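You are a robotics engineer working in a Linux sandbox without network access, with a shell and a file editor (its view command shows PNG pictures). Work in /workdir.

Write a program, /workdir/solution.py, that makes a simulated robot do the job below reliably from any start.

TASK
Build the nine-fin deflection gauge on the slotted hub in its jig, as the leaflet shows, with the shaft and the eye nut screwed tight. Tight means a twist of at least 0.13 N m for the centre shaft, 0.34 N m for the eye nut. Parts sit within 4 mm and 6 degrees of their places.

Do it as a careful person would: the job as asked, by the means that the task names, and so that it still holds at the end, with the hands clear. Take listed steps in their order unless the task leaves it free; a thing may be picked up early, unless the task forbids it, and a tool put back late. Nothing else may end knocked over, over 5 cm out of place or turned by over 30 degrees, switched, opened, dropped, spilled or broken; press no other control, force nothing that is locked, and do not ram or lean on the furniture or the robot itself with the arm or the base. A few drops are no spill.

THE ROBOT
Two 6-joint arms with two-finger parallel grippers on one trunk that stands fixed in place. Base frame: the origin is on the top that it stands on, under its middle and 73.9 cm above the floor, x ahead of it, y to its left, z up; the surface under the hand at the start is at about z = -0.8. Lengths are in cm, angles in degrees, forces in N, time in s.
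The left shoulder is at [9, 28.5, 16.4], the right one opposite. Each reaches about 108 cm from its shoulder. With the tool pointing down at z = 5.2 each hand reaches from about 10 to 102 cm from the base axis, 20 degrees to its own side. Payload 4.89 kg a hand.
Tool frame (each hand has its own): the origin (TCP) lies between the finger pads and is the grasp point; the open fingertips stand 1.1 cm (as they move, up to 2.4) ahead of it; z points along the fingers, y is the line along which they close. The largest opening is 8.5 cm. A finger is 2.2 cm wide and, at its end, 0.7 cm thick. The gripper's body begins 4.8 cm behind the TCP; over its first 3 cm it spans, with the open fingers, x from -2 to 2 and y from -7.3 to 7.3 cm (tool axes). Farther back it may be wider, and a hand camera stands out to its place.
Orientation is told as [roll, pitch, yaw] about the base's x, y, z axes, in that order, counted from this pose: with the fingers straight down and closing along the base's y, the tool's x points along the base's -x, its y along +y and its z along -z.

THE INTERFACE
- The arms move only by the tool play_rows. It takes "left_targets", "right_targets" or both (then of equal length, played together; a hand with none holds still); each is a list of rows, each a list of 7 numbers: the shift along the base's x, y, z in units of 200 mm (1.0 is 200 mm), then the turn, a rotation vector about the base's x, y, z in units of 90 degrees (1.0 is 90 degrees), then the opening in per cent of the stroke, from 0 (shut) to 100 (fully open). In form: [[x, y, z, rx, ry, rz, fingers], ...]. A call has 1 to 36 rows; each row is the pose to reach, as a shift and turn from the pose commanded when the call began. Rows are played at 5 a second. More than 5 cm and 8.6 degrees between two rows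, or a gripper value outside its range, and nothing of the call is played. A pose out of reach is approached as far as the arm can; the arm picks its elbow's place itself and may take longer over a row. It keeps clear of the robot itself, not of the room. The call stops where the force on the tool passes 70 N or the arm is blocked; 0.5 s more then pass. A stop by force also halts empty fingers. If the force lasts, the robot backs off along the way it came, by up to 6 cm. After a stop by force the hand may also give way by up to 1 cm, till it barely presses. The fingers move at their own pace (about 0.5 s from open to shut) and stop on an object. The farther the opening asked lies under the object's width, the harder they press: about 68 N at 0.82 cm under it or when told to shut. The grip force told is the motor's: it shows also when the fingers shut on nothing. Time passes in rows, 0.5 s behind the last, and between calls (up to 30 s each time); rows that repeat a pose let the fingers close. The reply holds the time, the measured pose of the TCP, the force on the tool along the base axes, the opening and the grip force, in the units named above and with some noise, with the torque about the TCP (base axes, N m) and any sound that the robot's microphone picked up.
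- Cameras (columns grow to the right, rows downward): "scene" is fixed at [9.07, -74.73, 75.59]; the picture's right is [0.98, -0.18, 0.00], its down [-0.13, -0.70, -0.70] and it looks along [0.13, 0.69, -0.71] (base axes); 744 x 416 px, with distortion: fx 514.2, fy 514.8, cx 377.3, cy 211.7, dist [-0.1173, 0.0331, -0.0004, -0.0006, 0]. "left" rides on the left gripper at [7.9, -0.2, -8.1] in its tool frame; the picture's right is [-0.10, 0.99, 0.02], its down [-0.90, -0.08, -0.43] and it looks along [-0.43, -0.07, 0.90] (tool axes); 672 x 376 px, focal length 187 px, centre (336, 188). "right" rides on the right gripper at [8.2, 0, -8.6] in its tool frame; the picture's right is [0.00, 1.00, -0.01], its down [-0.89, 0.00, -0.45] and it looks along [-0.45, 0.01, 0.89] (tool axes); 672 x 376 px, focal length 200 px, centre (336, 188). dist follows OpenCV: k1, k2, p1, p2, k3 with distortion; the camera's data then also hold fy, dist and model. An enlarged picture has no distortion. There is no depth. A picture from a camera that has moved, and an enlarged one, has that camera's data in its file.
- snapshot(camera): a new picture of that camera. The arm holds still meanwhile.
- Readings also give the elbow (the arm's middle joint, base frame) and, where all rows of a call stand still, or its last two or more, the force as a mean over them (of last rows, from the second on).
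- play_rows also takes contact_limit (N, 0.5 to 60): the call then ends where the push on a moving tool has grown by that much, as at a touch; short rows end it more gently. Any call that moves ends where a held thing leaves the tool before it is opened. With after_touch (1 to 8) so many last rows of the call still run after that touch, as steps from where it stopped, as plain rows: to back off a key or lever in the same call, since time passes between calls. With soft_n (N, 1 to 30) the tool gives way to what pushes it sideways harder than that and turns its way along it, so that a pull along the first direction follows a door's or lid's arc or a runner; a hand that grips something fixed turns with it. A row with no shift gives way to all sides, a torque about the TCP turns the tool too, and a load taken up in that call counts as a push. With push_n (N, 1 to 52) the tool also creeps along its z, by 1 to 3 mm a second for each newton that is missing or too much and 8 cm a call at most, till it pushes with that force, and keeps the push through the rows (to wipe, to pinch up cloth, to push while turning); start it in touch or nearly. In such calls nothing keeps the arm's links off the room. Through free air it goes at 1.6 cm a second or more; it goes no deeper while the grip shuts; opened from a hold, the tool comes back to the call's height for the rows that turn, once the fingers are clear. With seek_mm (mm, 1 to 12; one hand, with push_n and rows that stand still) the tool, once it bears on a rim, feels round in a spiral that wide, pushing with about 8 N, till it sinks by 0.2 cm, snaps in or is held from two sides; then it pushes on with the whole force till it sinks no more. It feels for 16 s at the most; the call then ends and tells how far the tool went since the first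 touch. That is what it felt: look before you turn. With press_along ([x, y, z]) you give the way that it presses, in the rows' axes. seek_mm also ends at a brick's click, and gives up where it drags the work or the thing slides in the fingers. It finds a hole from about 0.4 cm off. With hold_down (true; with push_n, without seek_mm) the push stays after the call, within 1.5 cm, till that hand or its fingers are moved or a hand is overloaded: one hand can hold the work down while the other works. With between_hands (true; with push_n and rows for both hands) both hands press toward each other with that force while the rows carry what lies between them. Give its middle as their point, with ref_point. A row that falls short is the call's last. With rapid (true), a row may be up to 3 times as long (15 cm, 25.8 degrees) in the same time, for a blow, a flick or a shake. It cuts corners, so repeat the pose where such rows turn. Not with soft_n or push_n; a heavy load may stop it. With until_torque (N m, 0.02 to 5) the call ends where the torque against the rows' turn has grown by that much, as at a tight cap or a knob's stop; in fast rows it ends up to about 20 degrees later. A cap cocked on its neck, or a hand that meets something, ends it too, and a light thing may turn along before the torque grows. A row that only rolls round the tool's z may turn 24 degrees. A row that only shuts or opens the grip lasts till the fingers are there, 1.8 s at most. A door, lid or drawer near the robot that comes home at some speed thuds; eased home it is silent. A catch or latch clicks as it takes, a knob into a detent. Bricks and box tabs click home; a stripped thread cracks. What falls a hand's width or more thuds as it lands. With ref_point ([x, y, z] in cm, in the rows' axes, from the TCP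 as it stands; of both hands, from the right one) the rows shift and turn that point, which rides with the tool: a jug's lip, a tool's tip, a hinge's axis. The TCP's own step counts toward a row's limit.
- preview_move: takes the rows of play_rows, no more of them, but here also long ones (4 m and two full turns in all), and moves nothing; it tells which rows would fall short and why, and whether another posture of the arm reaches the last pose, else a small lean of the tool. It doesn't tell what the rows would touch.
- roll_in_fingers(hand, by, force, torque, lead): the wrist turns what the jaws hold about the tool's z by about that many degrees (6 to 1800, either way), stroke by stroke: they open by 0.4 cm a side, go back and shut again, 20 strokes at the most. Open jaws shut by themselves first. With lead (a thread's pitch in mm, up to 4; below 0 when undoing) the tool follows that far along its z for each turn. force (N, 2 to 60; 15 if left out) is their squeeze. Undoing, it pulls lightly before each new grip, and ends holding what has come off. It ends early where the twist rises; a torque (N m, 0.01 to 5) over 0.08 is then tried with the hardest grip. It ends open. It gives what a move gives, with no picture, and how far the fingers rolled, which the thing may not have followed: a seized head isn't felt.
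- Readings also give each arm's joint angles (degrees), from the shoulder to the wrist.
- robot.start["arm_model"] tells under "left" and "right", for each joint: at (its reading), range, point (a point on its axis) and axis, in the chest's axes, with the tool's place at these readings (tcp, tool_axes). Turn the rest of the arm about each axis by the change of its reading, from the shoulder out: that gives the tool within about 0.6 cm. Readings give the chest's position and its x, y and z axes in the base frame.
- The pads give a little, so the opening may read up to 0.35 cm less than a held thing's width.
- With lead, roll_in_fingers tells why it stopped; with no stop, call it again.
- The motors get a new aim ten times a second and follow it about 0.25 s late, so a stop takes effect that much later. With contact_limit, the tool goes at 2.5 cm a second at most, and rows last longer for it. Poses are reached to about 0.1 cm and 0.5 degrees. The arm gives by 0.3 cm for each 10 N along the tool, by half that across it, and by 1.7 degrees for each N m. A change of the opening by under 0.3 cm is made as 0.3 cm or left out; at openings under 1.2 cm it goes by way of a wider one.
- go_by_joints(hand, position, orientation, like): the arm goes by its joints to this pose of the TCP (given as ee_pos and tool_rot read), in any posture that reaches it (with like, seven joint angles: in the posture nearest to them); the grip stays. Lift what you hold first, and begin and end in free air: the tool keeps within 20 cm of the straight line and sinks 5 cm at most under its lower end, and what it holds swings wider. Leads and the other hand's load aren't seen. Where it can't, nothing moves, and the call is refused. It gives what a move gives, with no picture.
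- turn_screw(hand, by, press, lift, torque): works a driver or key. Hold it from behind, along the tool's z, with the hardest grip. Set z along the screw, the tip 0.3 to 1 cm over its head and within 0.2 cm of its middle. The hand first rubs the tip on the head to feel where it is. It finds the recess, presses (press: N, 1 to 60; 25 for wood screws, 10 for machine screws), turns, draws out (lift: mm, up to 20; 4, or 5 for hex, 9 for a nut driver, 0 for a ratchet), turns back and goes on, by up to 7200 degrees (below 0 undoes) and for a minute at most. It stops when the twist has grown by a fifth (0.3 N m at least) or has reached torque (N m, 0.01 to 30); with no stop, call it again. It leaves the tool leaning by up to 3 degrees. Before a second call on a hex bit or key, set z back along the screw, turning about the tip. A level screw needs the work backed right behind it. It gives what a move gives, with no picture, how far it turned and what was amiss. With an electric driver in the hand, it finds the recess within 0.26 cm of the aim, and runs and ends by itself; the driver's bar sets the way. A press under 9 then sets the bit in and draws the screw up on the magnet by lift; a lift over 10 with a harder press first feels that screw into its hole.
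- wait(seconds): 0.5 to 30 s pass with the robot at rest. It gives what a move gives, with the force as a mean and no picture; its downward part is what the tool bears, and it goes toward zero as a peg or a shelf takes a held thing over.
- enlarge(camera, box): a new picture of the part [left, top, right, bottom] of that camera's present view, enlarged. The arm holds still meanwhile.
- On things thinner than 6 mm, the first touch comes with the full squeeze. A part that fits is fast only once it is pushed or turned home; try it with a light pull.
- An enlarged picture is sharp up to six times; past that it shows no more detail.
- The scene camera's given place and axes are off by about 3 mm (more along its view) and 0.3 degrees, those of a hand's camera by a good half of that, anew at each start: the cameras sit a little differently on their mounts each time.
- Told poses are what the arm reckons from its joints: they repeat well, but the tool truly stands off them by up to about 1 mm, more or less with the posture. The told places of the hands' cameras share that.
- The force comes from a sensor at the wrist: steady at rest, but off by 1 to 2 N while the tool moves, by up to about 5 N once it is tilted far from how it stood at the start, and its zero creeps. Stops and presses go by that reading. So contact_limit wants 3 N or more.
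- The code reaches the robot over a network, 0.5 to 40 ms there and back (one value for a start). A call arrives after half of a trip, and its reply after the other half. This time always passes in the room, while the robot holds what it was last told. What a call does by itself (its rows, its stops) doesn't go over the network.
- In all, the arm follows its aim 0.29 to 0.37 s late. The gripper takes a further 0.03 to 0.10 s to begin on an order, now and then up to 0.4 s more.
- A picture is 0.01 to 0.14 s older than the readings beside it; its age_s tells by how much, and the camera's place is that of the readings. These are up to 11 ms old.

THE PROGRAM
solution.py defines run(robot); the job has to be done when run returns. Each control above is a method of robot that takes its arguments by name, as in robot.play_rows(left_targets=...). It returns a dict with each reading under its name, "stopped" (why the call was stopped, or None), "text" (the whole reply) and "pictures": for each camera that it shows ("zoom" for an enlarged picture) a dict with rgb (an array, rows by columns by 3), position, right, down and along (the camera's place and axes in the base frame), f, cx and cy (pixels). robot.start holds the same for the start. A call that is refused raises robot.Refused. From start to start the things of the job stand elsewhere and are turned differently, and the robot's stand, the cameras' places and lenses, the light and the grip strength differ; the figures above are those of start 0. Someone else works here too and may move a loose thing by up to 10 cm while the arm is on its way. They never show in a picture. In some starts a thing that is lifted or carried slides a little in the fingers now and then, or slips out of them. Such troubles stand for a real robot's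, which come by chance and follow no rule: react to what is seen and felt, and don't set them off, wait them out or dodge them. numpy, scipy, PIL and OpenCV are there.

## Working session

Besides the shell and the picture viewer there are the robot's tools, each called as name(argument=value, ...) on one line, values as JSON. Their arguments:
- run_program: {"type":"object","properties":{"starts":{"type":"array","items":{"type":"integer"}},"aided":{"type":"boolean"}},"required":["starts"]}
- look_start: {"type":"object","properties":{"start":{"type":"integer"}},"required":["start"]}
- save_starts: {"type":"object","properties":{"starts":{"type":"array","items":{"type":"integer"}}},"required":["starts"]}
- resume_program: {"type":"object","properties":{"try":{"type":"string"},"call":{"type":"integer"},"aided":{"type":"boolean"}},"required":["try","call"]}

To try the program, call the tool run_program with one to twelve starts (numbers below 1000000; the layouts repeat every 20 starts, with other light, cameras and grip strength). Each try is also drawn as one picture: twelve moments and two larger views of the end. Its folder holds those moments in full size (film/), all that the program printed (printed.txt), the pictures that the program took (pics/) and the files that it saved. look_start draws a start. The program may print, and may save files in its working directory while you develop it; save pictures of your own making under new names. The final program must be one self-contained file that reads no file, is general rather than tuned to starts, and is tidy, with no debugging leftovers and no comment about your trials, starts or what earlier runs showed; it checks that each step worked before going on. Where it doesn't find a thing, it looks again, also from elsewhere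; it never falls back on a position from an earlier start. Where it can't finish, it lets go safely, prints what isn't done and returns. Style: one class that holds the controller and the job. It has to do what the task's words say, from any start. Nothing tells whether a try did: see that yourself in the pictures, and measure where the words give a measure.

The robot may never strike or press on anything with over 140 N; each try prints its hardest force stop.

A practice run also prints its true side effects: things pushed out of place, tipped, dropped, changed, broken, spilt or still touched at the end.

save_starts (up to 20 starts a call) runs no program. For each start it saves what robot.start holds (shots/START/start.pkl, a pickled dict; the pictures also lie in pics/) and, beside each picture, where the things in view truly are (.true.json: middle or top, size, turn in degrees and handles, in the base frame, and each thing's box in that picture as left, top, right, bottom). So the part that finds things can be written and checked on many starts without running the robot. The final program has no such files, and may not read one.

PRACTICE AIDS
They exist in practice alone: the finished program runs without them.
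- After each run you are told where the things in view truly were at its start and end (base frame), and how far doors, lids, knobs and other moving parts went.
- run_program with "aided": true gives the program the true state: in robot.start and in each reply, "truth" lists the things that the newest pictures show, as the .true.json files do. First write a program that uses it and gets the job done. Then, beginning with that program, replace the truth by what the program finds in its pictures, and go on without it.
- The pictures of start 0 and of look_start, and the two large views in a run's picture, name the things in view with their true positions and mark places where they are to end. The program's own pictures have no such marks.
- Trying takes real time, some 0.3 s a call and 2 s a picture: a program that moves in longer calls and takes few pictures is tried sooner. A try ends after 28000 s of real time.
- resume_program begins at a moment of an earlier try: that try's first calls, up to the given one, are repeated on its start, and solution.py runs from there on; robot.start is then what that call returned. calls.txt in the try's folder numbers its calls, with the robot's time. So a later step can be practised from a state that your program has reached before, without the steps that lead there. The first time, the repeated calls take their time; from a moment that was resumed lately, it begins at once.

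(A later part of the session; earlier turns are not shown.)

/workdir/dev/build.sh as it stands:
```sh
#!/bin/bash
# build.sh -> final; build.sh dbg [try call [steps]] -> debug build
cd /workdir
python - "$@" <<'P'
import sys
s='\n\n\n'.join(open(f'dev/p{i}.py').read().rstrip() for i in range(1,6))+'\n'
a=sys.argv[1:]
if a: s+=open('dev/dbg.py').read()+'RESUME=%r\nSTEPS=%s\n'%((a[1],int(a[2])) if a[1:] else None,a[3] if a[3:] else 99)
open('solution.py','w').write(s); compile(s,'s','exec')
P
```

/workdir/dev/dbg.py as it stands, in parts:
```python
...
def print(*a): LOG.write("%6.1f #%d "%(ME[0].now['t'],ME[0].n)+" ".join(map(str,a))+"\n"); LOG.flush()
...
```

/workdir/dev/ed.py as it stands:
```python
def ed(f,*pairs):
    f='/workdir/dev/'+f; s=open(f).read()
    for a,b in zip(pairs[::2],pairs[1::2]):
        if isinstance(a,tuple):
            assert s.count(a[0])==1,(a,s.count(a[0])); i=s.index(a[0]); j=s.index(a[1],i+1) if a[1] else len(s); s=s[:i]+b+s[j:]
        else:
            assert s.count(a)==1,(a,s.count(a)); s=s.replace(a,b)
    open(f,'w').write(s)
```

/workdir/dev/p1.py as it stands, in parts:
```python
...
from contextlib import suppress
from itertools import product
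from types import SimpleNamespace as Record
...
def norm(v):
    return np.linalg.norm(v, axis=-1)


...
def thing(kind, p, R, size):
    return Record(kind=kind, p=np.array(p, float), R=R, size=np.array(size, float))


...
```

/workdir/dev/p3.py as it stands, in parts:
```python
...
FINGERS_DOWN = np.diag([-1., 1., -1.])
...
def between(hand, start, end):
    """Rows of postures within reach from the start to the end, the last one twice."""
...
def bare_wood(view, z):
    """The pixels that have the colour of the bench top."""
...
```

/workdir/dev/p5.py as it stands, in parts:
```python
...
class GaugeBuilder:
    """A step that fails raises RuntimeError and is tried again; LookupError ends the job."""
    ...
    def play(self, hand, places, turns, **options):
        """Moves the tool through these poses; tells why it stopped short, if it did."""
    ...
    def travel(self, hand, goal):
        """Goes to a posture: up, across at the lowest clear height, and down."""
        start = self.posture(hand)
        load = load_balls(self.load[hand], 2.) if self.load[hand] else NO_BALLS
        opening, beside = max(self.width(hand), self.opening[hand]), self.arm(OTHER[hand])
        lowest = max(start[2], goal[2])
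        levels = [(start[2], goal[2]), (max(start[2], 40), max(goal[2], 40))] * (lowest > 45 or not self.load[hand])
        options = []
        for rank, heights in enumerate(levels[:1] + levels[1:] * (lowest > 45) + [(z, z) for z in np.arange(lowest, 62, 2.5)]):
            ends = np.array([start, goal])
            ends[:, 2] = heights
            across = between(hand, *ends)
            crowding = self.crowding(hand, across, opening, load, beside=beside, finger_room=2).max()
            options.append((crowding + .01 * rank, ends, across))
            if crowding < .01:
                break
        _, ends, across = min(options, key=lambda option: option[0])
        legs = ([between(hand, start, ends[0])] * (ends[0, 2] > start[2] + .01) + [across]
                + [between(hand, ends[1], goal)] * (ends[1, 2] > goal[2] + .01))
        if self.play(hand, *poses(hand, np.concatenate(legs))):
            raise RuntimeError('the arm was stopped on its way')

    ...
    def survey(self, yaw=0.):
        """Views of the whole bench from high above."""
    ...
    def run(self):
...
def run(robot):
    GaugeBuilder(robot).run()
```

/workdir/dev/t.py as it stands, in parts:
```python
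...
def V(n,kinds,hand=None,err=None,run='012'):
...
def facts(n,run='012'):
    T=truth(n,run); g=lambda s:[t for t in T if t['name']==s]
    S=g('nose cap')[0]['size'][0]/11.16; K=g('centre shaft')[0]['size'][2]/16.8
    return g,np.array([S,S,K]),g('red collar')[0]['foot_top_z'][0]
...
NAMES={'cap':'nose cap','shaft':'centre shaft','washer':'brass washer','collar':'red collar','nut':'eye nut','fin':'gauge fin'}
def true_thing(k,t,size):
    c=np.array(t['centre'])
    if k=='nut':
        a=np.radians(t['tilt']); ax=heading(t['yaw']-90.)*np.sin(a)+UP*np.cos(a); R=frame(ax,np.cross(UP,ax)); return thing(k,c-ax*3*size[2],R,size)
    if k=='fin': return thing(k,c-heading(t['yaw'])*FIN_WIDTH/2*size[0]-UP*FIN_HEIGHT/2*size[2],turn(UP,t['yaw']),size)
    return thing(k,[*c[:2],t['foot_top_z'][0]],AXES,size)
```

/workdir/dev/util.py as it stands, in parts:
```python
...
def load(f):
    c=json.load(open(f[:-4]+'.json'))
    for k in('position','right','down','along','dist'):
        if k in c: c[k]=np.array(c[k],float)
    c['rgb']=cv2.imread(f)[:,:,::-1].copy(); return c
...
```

run_program(starts=[101,110,111,113], aided=true)

```text
start 101: the program ran to its end; ended at 3 s after 2 calls; force stops 0; side effects: none; picture: runs/015_start101/film.png
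truly, at the start (base frame, cm): gauge fin middle [32.1, -16.8, 7.4], turned -155.0 degrees; gauge fin middle [33.7, -20.3, 7.4], turned -155.0 degrees; gauge fin middle [35.3, -23.7, 7.4], turned -155.0 degrees; gauge fin middle [37.0, -27.2, 7.4], turned -155.0 degrees; gauge fin middle [38.6, -30.7, 7.4], turned -155.0 degrees; gauge fin middle [45.0, -11.2, 7.4], turned -164.0 degrees; gauge fin middle [46.1, -14.9, 7.4], turned -164.0 degrees; gauge fin middle [47.1, -18.6, 7.4], turned -164.0 degrees; gauge fin middle [48.1, -22.3, 7.4], turned -164.0 degrees; nose cap middle [20.5, 16.4, 1.8], turned 119.0 degrees; brass washer middle [25.4, -9.6, 0.1], turned -143.0 degrees; red collar middle [18.4, -24.5, 0.3], turned 39.0 degrees; centre shaft middle [51.0, 31.5, 8.9], turned 86.0 degrees; eye nut middle [32.7, -40.5, 0.8], turned -31.0 degrees; leaflet middle [66.3, -18.4, 12.1], turned -78.0 degrees; parts board middle [52.5, 24.8, 1.1], turned -67.0 degrees
truly, at the end (base frame, cm): gauge fin middle [32.1, -16.8, 7.4], turned -155.0 degrees; gauge fin middle [33.7, -20.3, 7.4], turned -155.0 degrees; gauge fin middle [35.3, -23.7, 7.4], turned -155.0 degrees; gauge fin middle [37.0, -27.2, 7.4], turned -155.0 degrees; gauge fin middle [38.6, -30.7, 7.4], turned -155.0 degrees; gauge fin middle [45.0, -11.2, 7.4], turned -164.0 degrees; gauge fin middle [46.1, -14.9, 7.4], turned -164.0 degrees; gauge fin middle [47.1, -18.6, 7.4], turned -164.0 degrees; gauge fin middle [48.1, -22.3, 7.4], turned -164.0 degrees; nose cap middle [20.5, 16.4, 1.8], turned 119.0 degrees; brass washer middle [25.4, -9.6, 0.1], turned -143.0 degrees; red collar middle [18.4, -24.5, 0.3], turned 39.0 degrees; centre shaft middle [51.0, 31.5, 8.9], turned 86.0 degrees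; eye nut middle [32.7, -40.5, 0.8], turned -31.0 degrees; leaflet middle [66.3, -18.4, 12.1], turned -78.0 degrees; fin holder middle [47.8, -16.4, 1.1], turned -74.0 degrees

start 110: the program ran to its end; ended at 3 s after 2 calls; force stops 0; side effects: none; picture: runs/015_start110/film.png
truly, at the start (base frame, cm): gauge fin middle [45.3, 32.7, 6.9], turned 168.0 degrees; gauge fin middle [44.4, 28.6, 6.9], turned 168.0 degrees; gauge fin middle [43.6, 24.5, 6.9], turned 168.0 degrees; gauge fin middle [42.7, 20.4, 6.9], turned 168.0 degrees; gauge fin middle [41.8, 16.3, 6.9], turned 168.0 degrees; gauge fin middle [47.0, -14.2, 6.9], turned -175.0 degrees; gauge fin middle [47.4, -18.4, 6.9], turned -175.0 degrees; gauge fin middle [47.7, -22.6, 6.9], turned -175.0 degrees; gauge fin middle [48.1, -26.7, 6.9], turned -175.0 degrees; nose cap middle [20.2, 16.0, 1.1], turned -53.0 degrees; brass washer middle [53.1, -2.5, -0.7], turned 158.0 degrees; red collar middle [58.6, -8.5, -0.5], turned -170.0 degrees; centre shaft middle [27.6, -27.1, 8.5], turned -5.0 degrees; eye nut middle [26.1, -15.0, 0.1], turned -32.0 degrees; alcohol spray trigger middle [56.9, 44.8, 17.2], turned to -0.0 degrees (shut 0.0, open 20.0); fin holder middle [49.0, -20.3, 0.4], turned -85.0 degrees
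truly, at the end (base frame, cm): gauge fin middle [45.3, 32.7, 6.9], turned 168.0 degrees; gauge fin middle [44.4, 28.6, 6.9], turned 168.0 degrees; gauge fin middle [43.6, 24.5, 6.9], turned 168.0 degrees; gauge fin middle [42.7, 20.4, 6.9], turned 168.0 degrees; gauge fin middle [41.8, 16.3, 6.9], turned 168.0 degrees; gauge fin middle [47.0, -14.2, 6.9], turned -175.0 degrees; gauge fin middle [47.4, -18.4, 6.9], turned -175.0 degrees; gauge fin middle [47.7, -22.6, 6.9], turned -175.0 degrees; gauge fin middle [48.1, -26.7, 6.9], turned -175.0 degrees; nose cap middle [20.2, 16.0, 1.1], turned -53.0 degrees; brass washer middle [53.1, -2.5, -0.7], turned 158.0 degrees; red collar middle [58.6, -8.5, -0.5], turned -170.0 degrees; centre shaft middle [27.6, -27.1, 8.5], turned -5.0 degrees; eye nut middle [26.1, -15.0, 0.1], turned -32.0 degrees; alcohol spray trigger middle [56.9, 44.8, 17.2], turned to -0.0 degrees (shut 0.0, open 20.0); alcohol spray middle [59.2, 47.0, 10.4], turned 44.0 degrees
truly, parts that move: alcohol spray trigger turns from 0 (shut) to 20 (open) degrees: -0 at the start, -0 to -0 on the way, -0 at the end

start 111: the program ran to its end; ended at 2 s after 2 calls; force stops 0; side effects: none; picture: runs/015_start111/film.png
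truly, at the start (base frame, cm): gauge fin middle [42.4, 29.8, 7.8], turned -145.0 degrees; gauge fin middle [44.8, 26.4, 7.8], turned -145.0 degrees; gauge fin middle [47.2, 23.0, 7.8], turned -145.0 degrees; gauge fin middle [49.6, 19.5, 7.8], turned -145.0 degrees; gauge fin middle [52.0, 16.1, 7.8], turned -145.0 degrees; gauge fin middle [54.4, -15.6, 7.8], turned 173.0 degrees; gauge fin middle [53.9, -19.7, 7.8], turned 173.0 degrees; gauge fin middle [53.4, -23.9, 7.8], turned 173.0 degrees; gauge fin middle [52.9, -28.0, 7.8], turned 173.0 degrees; nose cap middle [27.1, 0.4, 1.8], turned -5.0 degrees; brass washer middle [45.5, -17.0, 0.0], turned -71.0 degrees; red collar middle [26.5, -14.9, 0.2], turned -172.0 degrees; centre shaft middle [35.8, -16.9, 9.5], turned 50.0 degrees; eye nut middle [37.6, -44.9, 0.8], turned -33.0 degrees; fin holder middle [48.4, 23.8, 1.1], turned -55.0 degrees; alcohol spray trigger middle [53.5, -50.6, 17.8], turned to -0.0 degrees (shut 0.0, open 20.0)
truly, at the end (base frame, cm): gauge fin middle [42.4, 29.8, 7.8], turned -145.0 degrees; gauge fin middle [44.8, 26.4, 7.8], turned -145.0 degrees; gauge fin middle [47.2, 23.0, 7.8], turned -145.0 degrees; gauge fin middle [49.6, 19.5, 7.8], turned -145.0 degrees; gauge fin middle [52.0, 16.1, 7.8], turned -145.0 degrees; gauge fin middle [54.4, -15.6, 7.8], turned 173.0 degrees; gauge fin middle [53.9, -19.7, 7.8], turned 173.0 degrees; gauge fin middle [53.4, -23.9, 7.8], turned 173.0 degrees; gauge fin middle [52.9, -28.0, 7.8], turned 173.0 degrees; nose cap middle [27.1, 0.4, 1.8], turned -5.0 degrees; brass washer middle [45.5, -17.0, 0.0], turned -71.0 degrees; red collar middle [26.5, -14.9, 0.2], turned -172.0 degrees; centre shaft middle [35.8, -16.9, 9.5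], turned 50.0 degrees; eye nut middle [37.6, -44.9, 0.8], turned -33.0 degrees; alcohol spray trigger middle [53.5, -50.6, 17.8], turned to -0.0 degrees (shut 0.0, open 20.0); fin holder middle [55.1, -22.0, 1.1], turned -97.0 degrees
truly, parts that move: alcohol spray trigger turns from 0 (shut) to 20 (open) degrees: -0 at the start, -0 to -0 on the way, -0 at the end

start 113: the program ran to its end; ended at 3 s after 2 calls; force stops 0; side effects: none; picture: runs/015_start113/film.png
truly, at the start (base frame, cm): gauge fin middle [40.3, 23.3, 7.0], turned -140.0 degrees; gauge fin middle [42.8, 20.3, 7.0], turned -140.0 degrees; gauge fin middle [45.4, 17.3, 7.0], turned -140.0 degrees; gauge fin middle [47.9, 14.3, 7.0], turned -140.0 degrees; gauge fin middle [50.4, 11.3, 7.0], turned -140.0 degrees; gauge fin middle [34.9, -14.9, 7.0], turned 155.0 degrees; gauge fin middle [33.2, -18.4, 7.0], turned 155.0 degrees; gauge fin middle [31.6, -22.0, 7.0], turned 155.0 degrees; gauge fin middle [29.9, -25.5, 7.0], turned 155.0 degrees; nose cap middle [14.4, 23.7, 1.2], turned -3.0 degrees; red collar middle [39.3, 0.6, -0.3], turned -91.0 degrees; centre shaft middle [17.4, -17.6, 8.6], turned 157.0 degrees; eye nut middle [27.2, -32.3, 0.2], turned 15.0 degrees; bar code scanner middle [62.0, 25.5, 7.8], turned 161.0 degrees; fin holder middle [46.4, 18.1, 0.6], turned -50.0 degrees; leaflet middle [48.9, -36.2, 12.1], turned -104.0 degrees
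truly, at the end (base frame, cm): gauge fin middle [40.3, 23.3, 7.0], turned -140.0 degrees; gauge fin middle [42.8, 20.3, 7.0], turned -140.0 degrees; gauge fin middle [45.4, 17.3, 7.0], turned -140.0 degrees; gauge fin middle [47.9, 14.3, 7.0], turned -140.0 degrees; gauge fin middle [50.4, 11.3, 7.0], turned -140.0 degrees; gauge fin middle [34.9, -14.9, 7.0], turned 155.0 degrees; gauge fin middle [33.2, -18.4, 7.0], turned 155.0 degrees; gauge fin middle [31.6, -22.0, 7.0], turned 155.0 degrees; gauge fin middle [29.9, -25.5, 7.0], turned 155.0 degrees; nose cap middle [14.4, 23.7, 1.2], turned -3.0 degrees; red collar middle [39.3, 0.6, -0.3], turned -91.0 degrees; centre shaft middle [17.4, -17.6, 8.6], turned 157.0 degrees; eye nut middle [27.2, -32.3, 0.2], turned 15.0 degrees; bar code scanner middle [62.0, 25.5, 7.8], turned 161.0 degrees; leaflet middle [48.9, -36.2, 12.1], turned -104.0 degrees
```

```bash
cd /workdir && tail -n 12 runs/015_start101/log.txt | cut -c1-220
```

```text
  File "solution.py", line 1008, in make_ready
    self.park(hand)
    ~~~~~~~~~^^^^^^
  File "solution.py", line 995, in park
    self.travel(hand, PARKED)
    ~~~~~~~~~~~^^^^^^^^^^^^^^
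  File "solution.py", line 974, in travel
    levels = [(start[2], goal[2]), (max(start[2], 40), max(goal[2], 40))] * (lowest > 45 or not self.load[hand])
             ~~~~~~~~~~~~~~~~~~~~~~~~~~~~~~~~~~~~~~~~~~~~~~~~~~~~~~~~~~~~~^~~~~~~~~~~~~~~~~~~~~~~~~~~~~~~~~~~~~~
TypeError: can't multiply sequence by non-int of type 'numpy.bool'

   2.9 #2 END cpu 0
```

```bash
cd /workdir && python - <<'E'
exec(open('dev/ed.py').read())
ed('p5.py',("        lowest = max(start[2], goal[2])","        if self.play(hand, *poses"),'''        options = []
        for height in np.arange(max(start[2], goal[2]) if self.load[hand] else min(start[2], goal[2]), 64, 2.5):
            ends = np.array([start, goal])
            ends[:, 2] = np.maximum(ends[:, 2], height)
            crowding = self.crowding(hand, between(hand, *ends), opening, load, beside=beside, finger_room=2).max()
            options.append((crowding + height / 200, ends))
            if crowding < .01:
                break
        corners = [start, *min(options, key=lambda option: option[0])[1], goal]
        legs = [between(hand, a, b) for index, (a, b) in enumerate(pairwise(corners)) if index == 1 or a[2] != b[2]]
''')
ed('p1.py',"from itertools import product","from itertools import pairwise, product")
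E
cat > tmp/mock.py <<'E'
exec(open('/workdir/dev/t.py').read())
cal=pickle.load(open('tmp/cal.pkl','rb'))
class Mock:
    class Refused(Exception): pass
    def __init__(s): s.start=pickle.load(open('shots/3/start.pkl','rb')); s.s=dict(s.start); s.s['stopped']=None; s.want=0; s.t=0; s.pics=0; s.calls=0
    def rot(s,h): return Rotation.from_euler('xyz',s.s[h+'_tool_rot'],degrees=True).as_matrix()@FINGERS_DOWN
    def play_rows(s,**k):
        h='left' if 'left_targets' in k else 'right'; r=np.array(k[h+'_targets']); assert 0<len(r)<=36; z=np.r_[np.zeros((1,7)),r]; T=Rotation.from_rotvec(z[:,3:6]*90,degrees=True)
        d=norm(np.diff(z[:,:3]*20,axis=0)).max(); a=np.degrees((T[1:]*T[:-1].inv()).magnitude()).max()
        assert d<=5 and (a<=8.6 or d<.1 and a<=24),(d,a)
        s.s[h+'_ee_pos']=(s.s[h+'_ee_pos']+r[-1,:3]*20).tolist(); s.s[h+'_tool_rot']=Rotation.from_matrix(T[-1].as_matrix()@s.rot(h)@FINGERS_DOWN).as_euler('xyz',degrees=True).tolist()
        s.s[h+'_grip_width']=r[-1,6]*.085 or s.want; s.t+=len(r)*.2+.5; s.calls+=1
        if 'until_torque' in k: s.s[h+'_torque']=[0,0,s.s[h+'_torque'][2]*20+.004]
        return s.s
    def wait(s,seconds): s.t+=seconds; s.calls+=1; return s.s
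    def roll_in_fingers(s,**k): return dict(s.s,stopped='torque asked')
    def pic(s,h):
        s.pics+=1; R=s.rot(h); A=R@b.camera[h].axes
        return dict(s.start['pictures'][h],position=s.s[h+'_ee_pos']+R@b.camera[h].eye,right=A[:,0],down=A[:,1],along=A[:,2])
    def snapshot(s,camera): return {'pictures':{camera:s.pic(camera)}}
    def enlarge(s,camera,box): return {'pictures':{'zoom':s.pic(camera)}}
def fit(part,*a,**k): return part
def search(g,*a,**k): return g[len(g)//2-(len(g)==6)*2]
def likeness(*a,**k): return np.array([.9])
class G(GaugeBuilder):
    def shut_on(s,h,p,w): s.robot.want=w; return GaugeBuilder.shut_on(s,h,p,w)
    def find_hub(s):
        s.survey(); g,size,z0=facts(n); W=V(n,['wide'],err=cal[n])
        for v in W: v.wood=bare_wood(v,z0)
        s.bench=z0; s.size=size; s.overviews=W; hub=Record(**cal[n]['hubleft']); hub.size=size; s.built=[hub]
        s.loose=[true_thing(k,t,size) for k in NAMES for t in g(NAMES[k])]; s.racks=[thing('rack',p.p,p.R,p.size) for p in s.loose if p.kind=='fin']; return []
for n in map(int,sys.argv[1:]):
    t0=time.time(); r=Mock(); b=G(r); b.run(); print(n,'sim %.0f'%r.t,r.calls,r.pics,'cpu %.0f'%(time.time()-t0))
E
export OMP_NUM_THREADS=1; python tmp/mock.py 101 108 2>&1 | tail -12; dev/build.sh dbg
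```

```text
The gauge is built, with the shaft and the eye nut tight.
101 sim 541 255 94 cpu 6
The gauge is built, with the shaft and the eye nut tight.
108 sim 559 263 94 cpu 7
```

run_program(starts=[101,110,113], aided=true)

```text
start 101: the program ran to its end; ended at 958 s after 562 calls; force stops 0; side effects: gm hub tipped; gm hub was pushed out of place; gm hub is out of what held it; picture: runs/016_start101/film.png
truly, at the start (base frame, cm): gauge fin middle [32.1, -16.8, 7.4], turned -155.0 degrees; gauge fin middle [33.7, -20.3, 7.4], turned -155.0 degrees; gauge fin middle [35.3, -23.7, 7.4], turned -155.0 degrees; gauge fin middle [37.0, -27.2, 7.4], turned -155.0 degrees; gauge fin middle [38.6, -30.7, 7.4], turned -155.0 degrees; gauge fin middle [45.0, -11.2, 7.4], turned -164.0 degrees; gauge fin middle [46.1, -14.9, 7.4], turned -164.0 degrees; gauge fin middle [47.1, -18.6, 7.4], turned -164.0 degrees; gauge fin middle [48.1, -22.3, 7.4], turned -164.0 degrees; nose cap middle [20.5, 16.4, 1.8], turned 119.0 degrees; brass washer middle [25.4, -9.6, 0.1], turned -143.0 degrees; red collar middle [18.4, -24.5, 0.3], turned 39.0 degrees; centre shaft middle [51.0, 31.5, 8.9], turned 86.0 degrees; eye nut middle [32.7, -40.5, 0.8], turned -31.0 degrees; leaflet middle [66.3, -18.4, 12.1], turned -78.0 degrees; parts board middle [52.5, 24.8, 1.1], turned -67.0 degrees
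truly, at the end (base frame, cm): gauge fin middle [11.8, -12.1, 8.2], turned -82.0 degrees; gauge fin middle [10.5, -9.2, 9.2], turned -173.0 degrees; gauge fin middle [12.7, -13.1, 6.0], turned -71.0 degrees; gauge fin middle [12.9, -12.9, 3.5], turned -63.0 degrees; gauge fin middle [9.7, -7.1, 8.0], turned 127.0 degrees; gauge fin middle [9.5, -5.9, 5.7], turned 116.0 degrees; nose cap middle [4.6, -12.5, 4.8], turned 116.0 degrees; red collar middle [2.0, -13.6, 4.4], turned 144.0 degrees; centre shaft middle [8.0, -11.0, 5.1], turned -60.0 degrees; eye nut middle [-1.0, -15.0, 4.1], turned 116.0 degrees

start 110: the program ran to its end; ended at 994 s after 578 calls; force stops 0; side effects: none; picture: runs/016_start110/film.png
truly, at the start (base frame, cm): gauge fin middle [45.3, 32.7, 6.9], turned 168.0 degrees; gauge fin middle [44.4, 28.6, 6.9], turned 168.0 degrees; gauge fin middle [43.6, 24.5, 6.9], turned 168.0 degrees; gauge fin middle [42.7, 20.4, 6.9], turned 168.0 degrees; gauge fin middle [41.8, 16.3, 6.9], turned 168.0 degrees; gauge fin middle [47.0, -14.2, 6.9], turned -175.0 degrees; gauge fin middle [47.4, -18.4, 6.9], turned -175.0 degrees; gauge fin middle [47.7, -22.6, 6.9], turned -175.0 degrees; gauge fin middle [48.1, -26.7, 6.9], turned -175.0 degrees; nose cap middle [20.2, 16.0, 1.1], turned -53.0 degrees; brass washer middle [53.1, -2.5, -0.7], turned 158.0 degrees; red collar middle [58.6, -8.5, -0.5], turned -170.0 degrees; centre shaft middle [27.6, -27.1, 8.5], turned -5.0 degrees; eye nut middle [26.1, -15.0, 0.1], turned -32.0 degrees; alcohol spray trigger middle [57.1, 43.8, 17.2], turned to -0.0 degrees (shut 0.0, open 20.0); fin holder middle [49.0, -20.3, 0.4], turned -85.0 degrees
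truly, at the end (base frame, cm): gauge fin middle [36.0, -4.0, 10.5], turned -169.0 degrees; gauge fin middle [36.6, -0.9, 10.5], turned 151.0 degrees; gauge fin middle [38.9, 1.1, 10.5], turned 111.0 degrees; gauge fin middle [42.1, 1.2, 10.5], turned 71.0 degrees; gauge fin middle [44.5, -0.7, 10.5], turned 31.0 degrees; gauge fin middle [43.6, -6.6, 10.5], turned -49.0 degrees; gauge fin middle [45.1, -3.9, 10.5], turned -9.0 degrees; gauge fin middle [40.7, -7.8, 10.5], turned -89.0 degrees; gauge fin middle [37.7, -6.7, 10.5], turned -129.0 degrees; nose cap middle [40.6, -3.1, 18.0], turned -61.0 degrees; red collar middle [40.6, -3.2, 20.9], turned -179.0 degrees; centre shaft middle [40.6, -3.1, 14.3], turned 155.0 degrees; eye nut middle [40.6, -3.1, 24.6], turned -129.0 degrees
truly, parts that move: alcohol spray trigger turns from 0 (shut) to 20 (open) degrees: -0 at the start, -0 to -0 on the way, -0 at the end

start 113: the program ran to its end; ended at 1017 s after 601 calls; force stops 3, the hardest at 153 N; side effects: gm hub tipped; gm hub was pushed out of place; gm hub is out of what held it; picture: runs/016_start113/film.png
truly, at the start (base frame, cm): gauge fin middle [40.3, 23.3, 7.0], turned -140.0 degrees; gauge fin middle [42.8, 20.3, 7.0], turned -140.0 degrees; gauge fin middle [45.4, 17.3, 7.0], turned -140.0 degrees; gauge fin middle [47.9, 14.3, 7.0], turned -140.0 degrees; gauge fin middle [50.4, 11.3, 7.0], turned -140.0 degrees; gauge fin middle [34.9, -14.9, 7.0], turned 155.0 degrees; gauge fin middle [33.2, -18.4, 7.0], turned 155.0 degrees; gauge fin middle [31.6, -22.0, 7.0], turned 155.0 degrees; gauge fin middle [29.9, -25.5, 7.0], turned 155.0 degrees; nose cap middle [14.4, 23.7, 1.2], turned -3.0 degrees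; red collar middle [39.3, 0.6, -0.3], turned -91.0 degrees; centre shaft middle [17.4, -17.6, 8.6], turned 157.0 degrees; eye nut middle [27.2, -32.3, 0.2], turned 15.0 degrees; alcohol spray trigger middle [51.3, -1.3, 17.3], turned to -0.0 degrees (shut 0.0, open 20.0); alcohol spray middle [54.1, -2.3, 10.5], turned -19.0 degrees; fin holder middle [46.4, 18.1, 0.6], turned -50.0 degrees
truly, at the end (base frame, cm): gauge fin middle [21.1, -35.8, 2.7], turned 144.0 degrees; gauge fin middle [21.6, -36.9, 7.6], turned 161.0 degrees; gauge fin middle [20.6, -35.7, 5.4], turned 149.0 degrees; gauge fin middle [26.3, -39.8, 7.7], turned -45.0 degrees; gauge fin middle [27.8, -40.3, 5.4], turned -34.0 degrees; gauge fin middle [24.2, -38.6, 8.8], turned -121.0 degrees; nose cap middle [20.2, -44.2, 4.3], turned -39.0 degrees; brass washer middle [19.0, -46.1, 4.0], turned -37.0 degrees; red collar middle [18.7, -46.7, 3.9], turned -33.0 degrees; centre shaft middle [22.2, -41.1, 4.6], turned 151.0 degrees; eye nut middle [16.9, -49.5, 3.7], turned -47.0 degrees
truly, parts that move: alcohol spray trigger turns from 0 (shut) to 20 (open) degrees: -0 at the start, -0 to -0 on the way, -0 at the end
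```

```bash
cd /workdir && f=runs/016_start101/log.txt; head -n 62 $f | cut -c1-170; echo ...; grep -n MOUNT $f | tail -n 9; awk '/MOUNT nut/{c++} c==1' $f | cut -c1-190 | awk '!/twist/ || (++k%3==0)' | head -60
```

```text
  96.5 #89 stock size [0.9  0.9  0.94] bench -0.08 hub at [36.29 -0.04  5.92] tilt 0.0 yaw -9 | off [-0.01  0.06  1.52] tilt 0 yaw -79.0 arm [-0.02  0.02  0.  ]
  96.5 #89  detect cap 1 -> 1
  96.5 #89     0.69 cap at [20.5  16.47  1.84] tilt 0.0 yaw 0 | off [-0.    0.07  0.04] tilt 0 yaw 119.0
  96.5 #89  detect collar 1 -> 1
  96.5 #89     0.89 collar at [ 18.41 -24.44   0.29] tilt 0.0 yaw 0 | off [ 0.01  0.06 -0.01] tilt 0 yaw 39.0
  96.5 #89  detect washer 1 -> 1
  96.5 #89     0.79 washer at [25.29 -9.52  0.08] tilt 0.0 yaw 0 | off [-0.11  0.08 -0.02] tilt 0 yaw -143.0
  96.5 #89  detect shaft 1 -> 1
  96.5 #89     0.49 shaft at [50.92 31.59  9.03] tilt 0.0 yaw 0 | off [-0.08  0.09  0.13] tilt 0 yaw 86.0
  96.5 #89  detect fin 9 -> 9
  96.5 #89     0.65 fin at [ 32.04 -16.75   7.42] tilt 0.0 yaw -155 | off [-0.06  0.05  0.02] tilt 0 yaw -155.0
  96.5 #89     0.59 fin at [ 44.99 -11.14   7.38] tilt 0.0 yaw -164 | off [-0.01  0.06 -0.02] tilt 0 yaw -164.0
  96.5 #89     0.60 fin at [ 35.32 -23.68   7.36] tilt 0.0 yaw -155 | off [ 0.02  0.02 -0.04] tilt 0 yaw -155.0
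  96.5 #89     0.59 fin at [ 33.69 -20.2    7.37] tilt 0.0 yaw -155 | off [-0.01  0.1  -0.03] tilt 0 yaw -155.0
  96.5 #89     0.55 fin at [ 36.97 -27.16   7.35] tilt 0.0 yaw -155 | off [-0.03  0.04 -0.05] tilt 0 yaw -155.0
  96.5 #89     0.54 fin at [ 48.1  -22.22   7.34] tilt 0.0 yaw -164 | off [ 0.    0.08 -0.06] tilt 0 yaw -164.0
  96.5 #89     0.53 fin at [ 38.6  -30.65   7.31] tilt 0.0 yaw -155 | off [ 0.    0.05 -0.09] tilt 0 yaw -155.0
  96.5 #89     0.52 fin at [ 47.07 -18.52   7.33] tilt 0.0 yaw -165 | off [-0.03  0.08 -0.07] tilt 0 yaw -164.0
  96.5 #89     0.52 fin at [ 46.02 -14.83   7.35] tilt 0.0 yaw -164 | off [-0.08  0.07 -0.05] tilt 0 yaw -164.0
  96.5 #89  detect nut 1 -> 1
  96.5 #89     0.64 nut at [ 32.76 -40.42   0.69] tilt 101.5 yaw -120 | off [ 0.06  0.08 -0.11] tilt 101 yaw -31.0
  96.5 #89 MOUNT shaft 1 cpu 22
  96.5 #89   plan left cost 0.16 [ 4. 44. 15.  0.  0. -4.] cam -1.0
 116.4 #91   measure 0.63 shaft at [50.96 31.57  9.03] tilt 0.0 yaw 0 | off [-0.04  0.07  0.13] tilt 0 yaw 86.0
 116.4 #91   plan left cost 0.16 [ 4. 44. 15.  0.  0. -4.] cam -1.0
 122.3 #94   measure 0.68 shaft at [50.94 31.56  8.93] tilt 0.0 yaw 0 | off [-0.06  0.06  0.03] tilt 0 yaw 86.0
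 128.6 #97   shut 1.31 of 1.34 [-0.6, -1.3, 0.5] 84.7
 134.0 #100   realign 0.83 hub at [36.28 -0.03  5.92] tilt 0.0 yaw -9 | off [-0.02  0.07  1.52] tilt 0 yaw -79.0
 134.0 #100    moved [-0.01  0.01 -0.  ] q [-39.  50.  25.  -0.   0.  -9.] held shaft at [36.3  -0.03 19.35] tilt 0.1 yaw -49 | off [0.   0.07 0.05] tilt 0 yaw 37.0
 142.3 #105   lower short 0.03 push [0.7 2.2 1.6]
 210.0 #109    > roll_in_fingers ['fingers rolled: 990.0', 'strokes: 7']
 243.0 #110    > roll_in_fingers ['fingers rolled: 193.0', 'strokes: 4', 'stopped: the twist at the wrist rose to the torque asked for']
 250.8 #114   sits 0.57 shaft at [36.14 -0.02 14.2 ] tilt 0.2 yaw -49 | off [-0.16  0.08 -0.3 ] tilt 0 yaw -112.0
 250.8 #114    sits True [-0.15  0.01 -0.22]
 250.8 #114 MOUNT fin 2 cpu 23
 250.8 #114   plan right cost 0.23 [23. 48. 13.  0.  0. -7.] cam 1.0
 263.1 #119   measure 0.61 fin at [ 44.97 -11.09   7.21] tilt 0.0 yaw -164 | off [-0.03  0.11 -0.19] tilt 0 yaw -164.0
 263.1 #119   plan right cost 0.15 [23. 48. 13.  0.  0. -7.] cam 1.0
 269.1 #121   measure 0.63 fin at [ 45.02 -11.16   7.52] tilt 0.0 yaw -165 | off [0.02 0.04 0.12] tilt 0 yaw -164.0
 275.0 #124   shut 0.49 of 0.48 [-0.2, 0.4, 0.3] 81.5
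 282.9 #127   realign 0.83 hub at [36.26 -0.01  5.92] tilt 0.0 yaw -9 | off [-0.04 -0.01  1.52] tilt 0 yaw -79.0
 282.9 #127    moved [-0.03  0.02  0.  ] q [35. 49. 21. -0.  0. 97.] held fin at [39.1  -3.16 16.01] tilt 0.2 yaw -49 | off [0.   0.04 0.21] tilt 0 yaw -49.0
 291.7 #132   lower short 0.12 push [-0.2  0.9  0.7]
 300.6 #137   sits 0.61 fin at [38.99 -3.23 10.89] tilt 0.1 yaw -49 | off [-0.11  0.07  0.09] tilt 0 yaw -49.0
 300.6 #137    sits True [-0.06 -0.    0.02]
 300.6 #137 MOUNT fin 3 cpu 24
 300.6 #137   plan right cost 0.03 [22. 34. 13.  0.  0.  3.] cam 1.0
 304.2 #139   measure 0.62 fin at [ 32.05 -16.76   7.28] tilt 0.0 yaw -154 | off [-0.05  0.04 -0.12] tilt 0 yaw -155.0
 304.2 #139   plan right cost 0.06 [22. 34. 13.  0.  0.  3.] cam 1.0
 309.2 #141   measure 0.71 fin at [ 32.04 -16.77   7.22] tilt 0.0 yaw -155 | off [-0.06  0.03 -0.18] tilt 0 yaw -155.0
 315.3 #144   shut 0.49 of 0.48 [0.3, 0.3, 1.1] 81.5
 324.0 #147   realign 0.80 hub at [36.23 -0.04  5.92] tilt 0.0 yaw -9 | off [-0.07  0.06  1.52] tilt 0 yaw -79.0
 324.0 #147    moved [-0.03 -0.04  0.  ] q [ 36.  52.  22.   0.   0. 135.] held fin at [40.44 -0.63 16.08] tilt 0.2 yaw -9 | off [ 0.04 -0.03 -0.12] tilt 0 yaw -9.0
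 332.9 #152   lower short -0.19 push [-0.6 -1.1  6. ]
 340.2 #156   sits 0.62 fin at [40.45 -0.69 10.77] tilt 0.1 yaw -9 | off [-0.05  0.01 -0.03] tilt 0 yaw -9.0
 340.2 #156    sits True [ 0.01  0.02 -0.1 ]
 340.2 #156 MOUNT fin 4 cpu 25
 340.2 #156   plan right cost 0.13 [18. 47. 13.  0.  0. -3.] cam 1.0
 346.5 #159   measure 0.67 fin at [ 46.01 -14.91   7.13] tilt 0.0 yaw -164 | off [-0.09 -0.01 -0.27] tilt 0 yaw -164.0
 346.5 #159   plan right cost 0.17 [18. 47. 13.  0.  0. -2.] cam 1.0
 352.5 #161   measure 0.71 fin at [ 46.02 -14.89   7.18] tilt 0.0 yaw -164 | off [-0.08  0.01 -0.22] tilt 0 yaw -164.0
 358.6 #164   shut 0.49 of 0.48 [0.5, 0.3, 1.0] 81.7
...
91: 459.9 #218 MOUNT fin 7 cpu 28
102: 498.6 #237 MOUNT fin 8 cpu 29
113: 538.1 #257 MOUNT fin 9 cpu 30
124: 574.8 #276 MOUNT fin 10 cpu 31
135: 619.2 #298 MOUNT cap 11 cpu 32
144: 660.6 #317 MOUNT washer 12 cpu 33
155: 699.3 #337 MOUNT collar 13 cpu 34
166: 736.8 #358 MOUNT nut 14 cpu 35
184: 829.3 #411 MOUNT nut 14 cpu 36
 736.8 #358 MOUNT nut 14 cpu 35
 736.8 #358   plan right cost 0.10 [-28.  23.   2.   0.   0. -92.] cam -1.0
 744.9 #362   measure 0.72 nut at [ 32.75 -40.42   0.74] tilt 102.1 yaw -120 | off [ 0.05  0.08 -0.06] tilt 101 yaw -31.0
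 744.9 #362   plan right cost 0.10 [-28.  23.   2.   0.   0. -92.] cam -1.0
 749.2 #364   measure 0.68 nut at [ 32.75 -40.43   0.79] tilt 103.7 yaw -120 | off [ 0.05  0.07 -0.01] tilt 101 yaw -31.0
 755.1 #367   shut 4.16 of 4.11 [0.0, 1.3, -0.5] 84.7
 756.6 #368   meeting [ 53.72  33.89  30.89 -53.05   9.05   6.89]
 764.9 #371   sight 0.44 nut at [23.82 11.55 29.61] tilt 48.4 yaw 65 | off [ 0.02 -0.05  0.01] tilt 48 yaw 155.0
 767.7 #373   sight 0.47 nut at [23.78 11.59 29.6 ] tilt 47.4 yaw 65 | off [-0.12 -0.01 -0.  ] tilt 48 yaw 155.0
 773.3 #376   shut 0.92 of 0.87 [-0.1, -3.9, -1.5] 84.9
 783.7 #381   realign 0.60 cap at [36.28 -0.06 17.93] tilt 0.0 yaw -9 | off [-0.02  0.04 -0.07] tilt 0 yaw 110.0
 783.7 #381    moved [-0.03 -0.02 -0.  ] q [-39.  50.  31.  -0.  -0.  90.] held nut at [36.3  -0.03 28.65] tilt 0.3 yaw -129 | off [ 0.   -0.03  0.05] tilt 1 yaw -129.0
 791.9 #386   lower short 0.11 push [-1.  -1.   0.3]
 813.1 #400   twist 0.04 spin -90 z 26.23 [-4.8, -4.1, 0.5]
 827.4 #410 eye nut: row 1 steps farther than a row can; nothing moved
```

```bash
cd /workdir && cat > tmp/sum.sh <<'E'
#!/bin/bash
# trouble lines + short stats per try
for d in runs/$1_start*; do echo "== $d $(tail -n1 $d/log.txt)"; grep -v 'MOUNT\|  plan \|  measure \|  shut \|realign\|moved \[\|lower short\|sits \|twist\|detect\|  [01]\.[0-9][0-9] \|stock size\|  sight\|meeting\|fingers rolled\|END\|push on the tool\|has grown' $d/log.txt | cut -c1-${2:-150} | head -n ${3:-14}; echo "   short:" $(grep -o 'short -\?[0-9.]*' $d/log.txt | cut -c7-); done
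E
chmod +x tmp/sum.sh; tmp/sum.sh 016; awk '/MOUNT nut/{c++} c==1' runs/016_start110/log.txt | tail -n 26| cut -c1-150
```

```text
== runs/016_start101  958.1 #562 END cpu 75
 827.4 #410 eye nut: row 1 steps farther than a row can; nothing moved
 941.8 #560 Stopped: the eye nut isn't to be seen. Not fitted: 1 eye nut
   short: 0.03 0.12 -0.19 1.16 -0.20 -0.16 -0.24 -0.15 -0.03 0.06 -0.32 0.05 -0.07 -0.10 0.11
== runs/016_start110  993.9 #578 END cpu 75
 861.3 #426 eye nut: row 1 steps farther than a row can; nothing moved
 977.5 #576 Stopped: the eye nut isn't to be seen. Not fitted: 1 eye nut
   short: 0.20 -0.16 -0.15 -0.09 0.05 0.01 -0.19 -0.06 -0.14 -0.03 0.15 0.04 0.10 0.24
== runs/016_start113 1017.0 #601 END cpu 62
 890.2 #460 eye nut: row 1 steps farther than a row can; nothing moved
 909.5 #488    > play_rows ['the right upper arm leant on something, up to 61 N', 'heard: thud, thud', 'stops so far: 1', 'stopped in row 3 (right han
 909.5 #488 eye nut: the arm was stopped on its way
 911.5 #489    > play_rows ['the right upper arm leant on something, up to 15 N', 'stops so far: 1']
 913.2 #493    > play_rows ['stops so far: 1']
 915.1 #497    > play_rows ['stops so far: 1']
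 916.8 #501    > play_rows ['stops so far: 1']
 918.9 #505    > play_rows ['stops so far: 1']
 921.0 #509    > play_rows ['stops so far: 1']
 923.1 #513    > play_rows ['stops so far: 1']
 925.0 #514    > play_rows ['stops so far: 1']
 926.5 #518    > play_rows ['stops so far: 1']
 928.4 #522    > play_rows ['stops so far: 1']
 930.1 #526    > play_rows ['stops so far: 1']
   short: 0.31 0.31 0.15 0.01 -0.08 0.35 0.27 -0.10 0.02 0.09 -0.13 -0.09 0.03 -0.09 0.62 0.03 0.22
 743.7 #357 MOUNT nut 14 cpu 35
 743.7 #357   plan right cost 0.18 [  29.   30.    1.    0.    0. -150.] cam -1.0
 751.4 #361   measure 0.71 nut at [ 26.09 -14.95   0.1 ] tilt 103.1 yaw -122 | off [-0.01  0.05 -0.  ] tilt 102 yaw -32.0
 751.4 #361   plan right cost 0.18 [  29.   30.    1.    0.    0. -152.] cam -1.0
 759.7 #364   measure 0.68 nut at [ 26.08 -14.94   0.1 ] tilt 103.5 yaw -122 | off [-0.02  0.06 -0.  ] tilt 102 yaw -32.0
 766.1 #367   shut 4.51 of 4.49 [-0.5, 0.6, 1.0] 34.7
 767.6 #368   meeting [ 53.75  34.06  30.84 -52.89   9.01   6.74]
 775.9 #371   sight 0.48 nut at [23.84 11.46 29.6 ] tilt 49.2 yaw 65 | off [ 0.04 -0.14 -0.  ] tilt 49 yaw 155.0
 778.7 #373   sight 0.46 nut at [23.82 11.53 29.53] tilt 49.4 yaw 65 | off [ 0.02 -0.07 -0.07] tilt 49 yaw 155.0
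 784.3 #376   shut 1.01 of 0.95 [0.3, -2.0, 2.1] 34.6
 795.2 #381   realign 0.63 cap at [40.61 -3.26 17.83] tilt 0.0 yaw -8 | off [ 0.01 -0.06 -0.17] tilt 0 yaw -60.0
 795.2 #381    moved [-0.02  0.   -0.  ] q [-39.  55.  31.   0.  -0.  91.] held nut at [40.68 -3.25 28.76] tilt 0.3 yaw -128 | off [ 0.08  0.05 -0.14]
 803.2 #386   lower short 0.24 push [-0.2  1.2  1.1]
 808.8 #389   twist 0.04 spin -90 z 26.54 [-2.4, -2.7, -3.9]
 809.9 #390   twist 0.02 spin -90 z 26.54 [-2.2, -2.7, -3.8]
 824.3 #400   twist 0.04 spin -90 z 26.52 [-2.2, -4.2, -0.2]
 825.3 #401   twist 0.05 spin -90 z 26.52 [-2.3, -4.2, -0.2]
 839.8 #411   twist 0.02 spin -90 z 26.50 [-3.4, -5.0, 1.2]
 840.9 #412   twist 0.02 spin -90 z 26.50 [-3.2, -4.9, 1.1]
 856.2 #422   twist 0.02 spin -90 z 26.42 [-2.0, -4.6, 1.4]
 857.2 #423   twist 0.02 spin -90 z 26.42 [-2.0, -4.5, 1.6]
 861.3 #426 eye nut: row 1 steps farther than a row can; nothing moved
```

```bash
cd /workdir && grep -h -B4 -A4 'short 1.16' runs/016_start101/log.txt | cut -c1-190; for d in runs/016_start*; do echo $d; grep -h 'lower short' $d/log.txt | sed 's/.*short//' | tr '\n' ';'; echo; grep -h ' sits [01]' $d/log.txt | awk '{printf "%s %s; ",$4,$5}'; echo;  grep -h 'sits True\|sits False' $d/log.txt | sed 's/.*sits True//' | tr -d '\n'; echo; grep -h 'held ' $d/log.txt | sed 's/.*| off//; s/yaw.*//' | tr -d '\n'; echo; done; grep -A3 'roll_in' runs/016_start11*/log.txt -h | cut -c1-170
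```

```text
 352.5 #161   measure 0.71 fin at [ 46.02 -14.89   7.18] tilt 0.0 yaw -164 | off [-0.08  0.01 -0.22] tilt 0 yaw -164.0
 358.6 #164   shut 0.49 of 0.48 [0.5, 0.3, 1.0] 81.7
 365.4 #167   realign 0.79 hub at [36.25 -0.    5.92] tilt 0.0 yaw -9 | off [-0.05  0.1   1.52] tilt 0 yaw -79.0
 365.4 #167    moved [0.02 0.04 0.  ] q [35. 47. 21.  0.  0. 55.] held fin at [36.23 -4.31 16.01] tilt 0.1 yaw -89 | off [ 0.03 -0.01 -0.19] tilt 0 yaw -89.0
 373.4 #172   lower short 1.16 push [ 0.  -0.8 -0.3]
 377.2 #175   lower short -0.20 push [ 0.  -0.9  5.9]
 385.5 #180   sits 0.60 fin at [36.28 -4.09 11.09] tilt 0.1 yaw -89 | off [-0.12  0.11  0.29] tilt 0 yaw -89.0
 385.5 #180    sits True [-0.06  0.17  0.23]
 385.5 #180 MOUNT fin 5 cpu 26
runs/016_start101
 0.03 push [0.7 2.2 1.6]; 0.12 push [-0.2  0.9  0.7]; -0.19 push [-0.6 -1.1  6. ]; 1.16 push [ 0.  -0.8 -0.3]; -0.20 push [ 0.  -0.9  5.9]; -0.16 push [-0.2 -0.1  0.4]; -0.24 push [-0.8  0.5  6.2]; -0.15 push [-0.1  0.3  1.4]; -0.03 push [-1.  -0.1  1.3]; 0.06 push [-0.1 -0.8  0.9]; -0.32 push [-0.2 -0.8  1.1]; 0.05 push [-1.1  0.4  0.6]; -0.07 push [-1.1 -0.9  7. ]; -0.10 push [-0.3 -0.7  0.8]; 0.11 push [-1.  -1.   0.3];
0.57 shaft; 0.61 fin; 0.62 fin; 0.60 fin; 0.64 fin; 0.61 fin; 0.56 fin; 0.69 fin; 0.61 fin; 0.66 fin; 0.62 cap; 0.73 washer; 0.75 collar; 
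 [-0.15  0.01 -0.22] [-0.06 -0.    0.02] [ 0.01  0.02 -0.1 ] [-0.06  0.17  0.23] [ 0.02 -0.09 -0.33] [ 0.05 -0.02 -0.35] [-0.    0.08 -0.32] [ 0.07  0.09 -0.29] [-0.03  0.13 -0.33] [-0.03 -0.01 -0.28] [-0.02 -0.03  0.04] [-0.01  0.01 -0.29] [-0.11  0.02 -0.33]
 [0.   0.07 0.05] tilt 0  [0.   0.04 0.21] tilt 0  [ 0.04 -0.03 -0.12] tilt 0  [ 0.03 -0.01 -0.19] tilt 0  [-0.1  -0.03 -0.13] tilt 0  [ 0.09  0.08 -0.27] tilt 0  [-0.08  0.04 -0.21] tilt 0  [-0.09 -0.01  0.04] tilt 0  [-0.02  0.01  0.08] tilt 0  [-0.06 -0.01 -0.22] tilt 0  [ 0.01  0.06 -0.16] tilt 0  [-0.05  0.06 -0.16] tilt 0  [ 0.   -0.03  0.05] tilt 1 
runs/016_start110
 0.20 push [0.5 0.1 1.8]; -0.16 push [-1.2 -0.3  6.4]; -0.15 push [-0.9 -0.8  5.2]; -0.09 push [0.3 0.3 0.9]; 0.05 push [-0.1 -0.4  0.2]; 0.01 push [0.7 0.4 1. ]; -0.19 push [-0.4 -0.7  6.2]; -0.06 push [0.6 0.3 0.6]; -0.14 push [0.  0.1 0.7]; -0.03 push [-0.3  0.1  1. ]; 0.15 push [-0.9 -0.2  0.2]; 0.04 push [-0.2  0.1  0.4]; 0.10 push [-3.   1.8  0.7]; 0.24 push [-0.2  1.2  1.1];
0.55 shaft; 0.66 fin; 0.58 fin; 0.68 fin; 0.64 fin; 0.68 fin; 0.67 fin; 0.63 fin; 0.67 fin; 0.66 fin; 0.61 cap; 0.77 washer; 0.71 collar; 
 [0.02 0.02 0.23] [ 0.07  0.03 -0.28] [ 0.09 -0.03 -0.31] [-0.08 -0.03 -0.06] [-0.02 -0.05 -0.32] [ 0.15 -0.02 -0.37] [ 0.02  0.01 -0.33] [ 0.04 -0.01 -0.11] [-0.01  0.01 -0.32] [-0.08 -0.02 -0.26] [0.04 0.02 0.08] [-0.03  0.05 -0.14] [-0.08 -0.11 -0.1 ]
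 [-0.08  0.01  0.13] tilt 0  [-0.05 -0.05 -0.19] tilt 0  [ 0.08 -0.03 -0.09] tilt 0  [ 0.03  0.   -0.14] tilt 0  [-0.01  0.04  0.13] tilt 0  [0.03 0.   0.08] tilt 0  [-0.07 -0.01 -0.18] tilt 0  [-0.01  0.04 -0.06] tilt 0  [-0.08 -0.02 -0.13] tilt 0  [ 0.02 -0.02  0.04] tilt 0  [-0.06 -0.06 -0.13] tilt 0  [-0.08  0.07 -0.12] tilt 0  [ 0.08  0.05 -0.14] tilt 0 
runs/016_start113
 0.31 push [-0.2 -0.2  1.4]; 0.31 push [-0.1 -0.8  1.1]; 0.15 push [-0.3  0.2  1.1]; 0.01 push [-0.4 -0.2  1.3]; -0.08 push [-0.2  0.3  0.6]; 0.35 push [-0.3 -0.1  1.3]; 0.27 push [-0.2  0.1  0.9]; -0.10 push [-0.9 -0.2  1.1]; 0.02 push [0.  0.5 1.3]; 0.09 push [ 0.3 -0.1  1.2]; -0.13 push [-0.2  0.5  0.6]; -0.09 push [-0.1  0.3  0.6]; 0.03 push [ 0.5  0.2 -0.3]; -0.09 push [-0.1 -0.1  0.4]; 0.62 push [1.  1.9 1.4]; 0.03 push [-0.6  3.8 10.7]; 0.22 push [-1.6 -0.4  0.9];
0.60 shaft; 0.59 fin; 0.63 fin; 0.64 fin; 0.69 fin; 0.55 fin; 0.67 fin; 0.63 fin; 0.59 fin; 0.63 fin; 0.61 cap; 0.70 washer; 0.76 collar; 
 [ 0.   -0.02 -0.02] [ 0.09  0.12 -0.03] [ 0.1   0.   -0.23] [ 0.2  -0.02 -0.41] [ 0.08  0.09 -0.27] [-0.06  0.07  0.04] [ 0.02  0.11 -0.37] [-0.01 -0.07 -0.28] [-0.03 -0.09 -0.33] [-0.02 -0.02 -0.27] [ 0.    0.04 -0.04] [-0.07  0.02 -0.25] [ 0.19  0.03 -0.29]
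 [-0.01  0.04 -0.06] tilt 1  [-0.06 -0.05  0.2 ] tilt 0  [0.   0.05 0.05] tilt 0  [-0.11  0.06 -0.08] tilt 0  [-0.   -0.03  0.29] tilt 0  [-0.03 -0.04 -0.09] tilt 0  [ 0.1  -0.1   0.07] tilt 0  [ 0.01 -0.04  0.  ] tilt 0  [ 0.03  0.1  -0.1 ] tilt 0  [-0.    0.08 -0.08] tilt 0  [ 0.07 -0.04 -0.21] tilt 0  [ 0.02 -0.   -0.1 ] tilt 1  [-0.03  0.07 -0.1 ] tilt 0 
 216.9 #109    > roll_in_fingers ['fingers rolled: 990.0', 'strokes: 7']
 251.8 #110    > roll_in_fingers ['fingers rolled: 257.0', 'strokes: 4', 'stopped: the twist at the wrist rose to the torque asked for']
 259.6 #114   sits 0.55 shaft at [40.51 -3.25 14.42] tilt 0.4 yaw 32 | off [0.01 0.05 0.12] tilt 0 yaw 156.0
 259.6 #114    sits True [0.02 0.02 0.23]
 259.6 #114 MOUNT fin 2 cpu 23
--
 209.9 #112    > roll_in_fingers ['fingers rolled: 990.0', 'strokes: 7']
 254.2 #113    > roll_in_fingers ['fingers rolled: 492.0', 'strokes: 5', 'stopped: the twist at the wrist rose to the torque asked for']
 261.6 #117   sits 0.60 shaft at [28.37  1.87 14.17] tilt 0.4 yaw 5 | off [ 0.07 -0.03 -0.13] tilt 0 yaw 62.0
 261.6 #117    sits True [ 0.   -0.02 -0.02]
 261.6 #117 MOUNT fin 2 cpu 24
```

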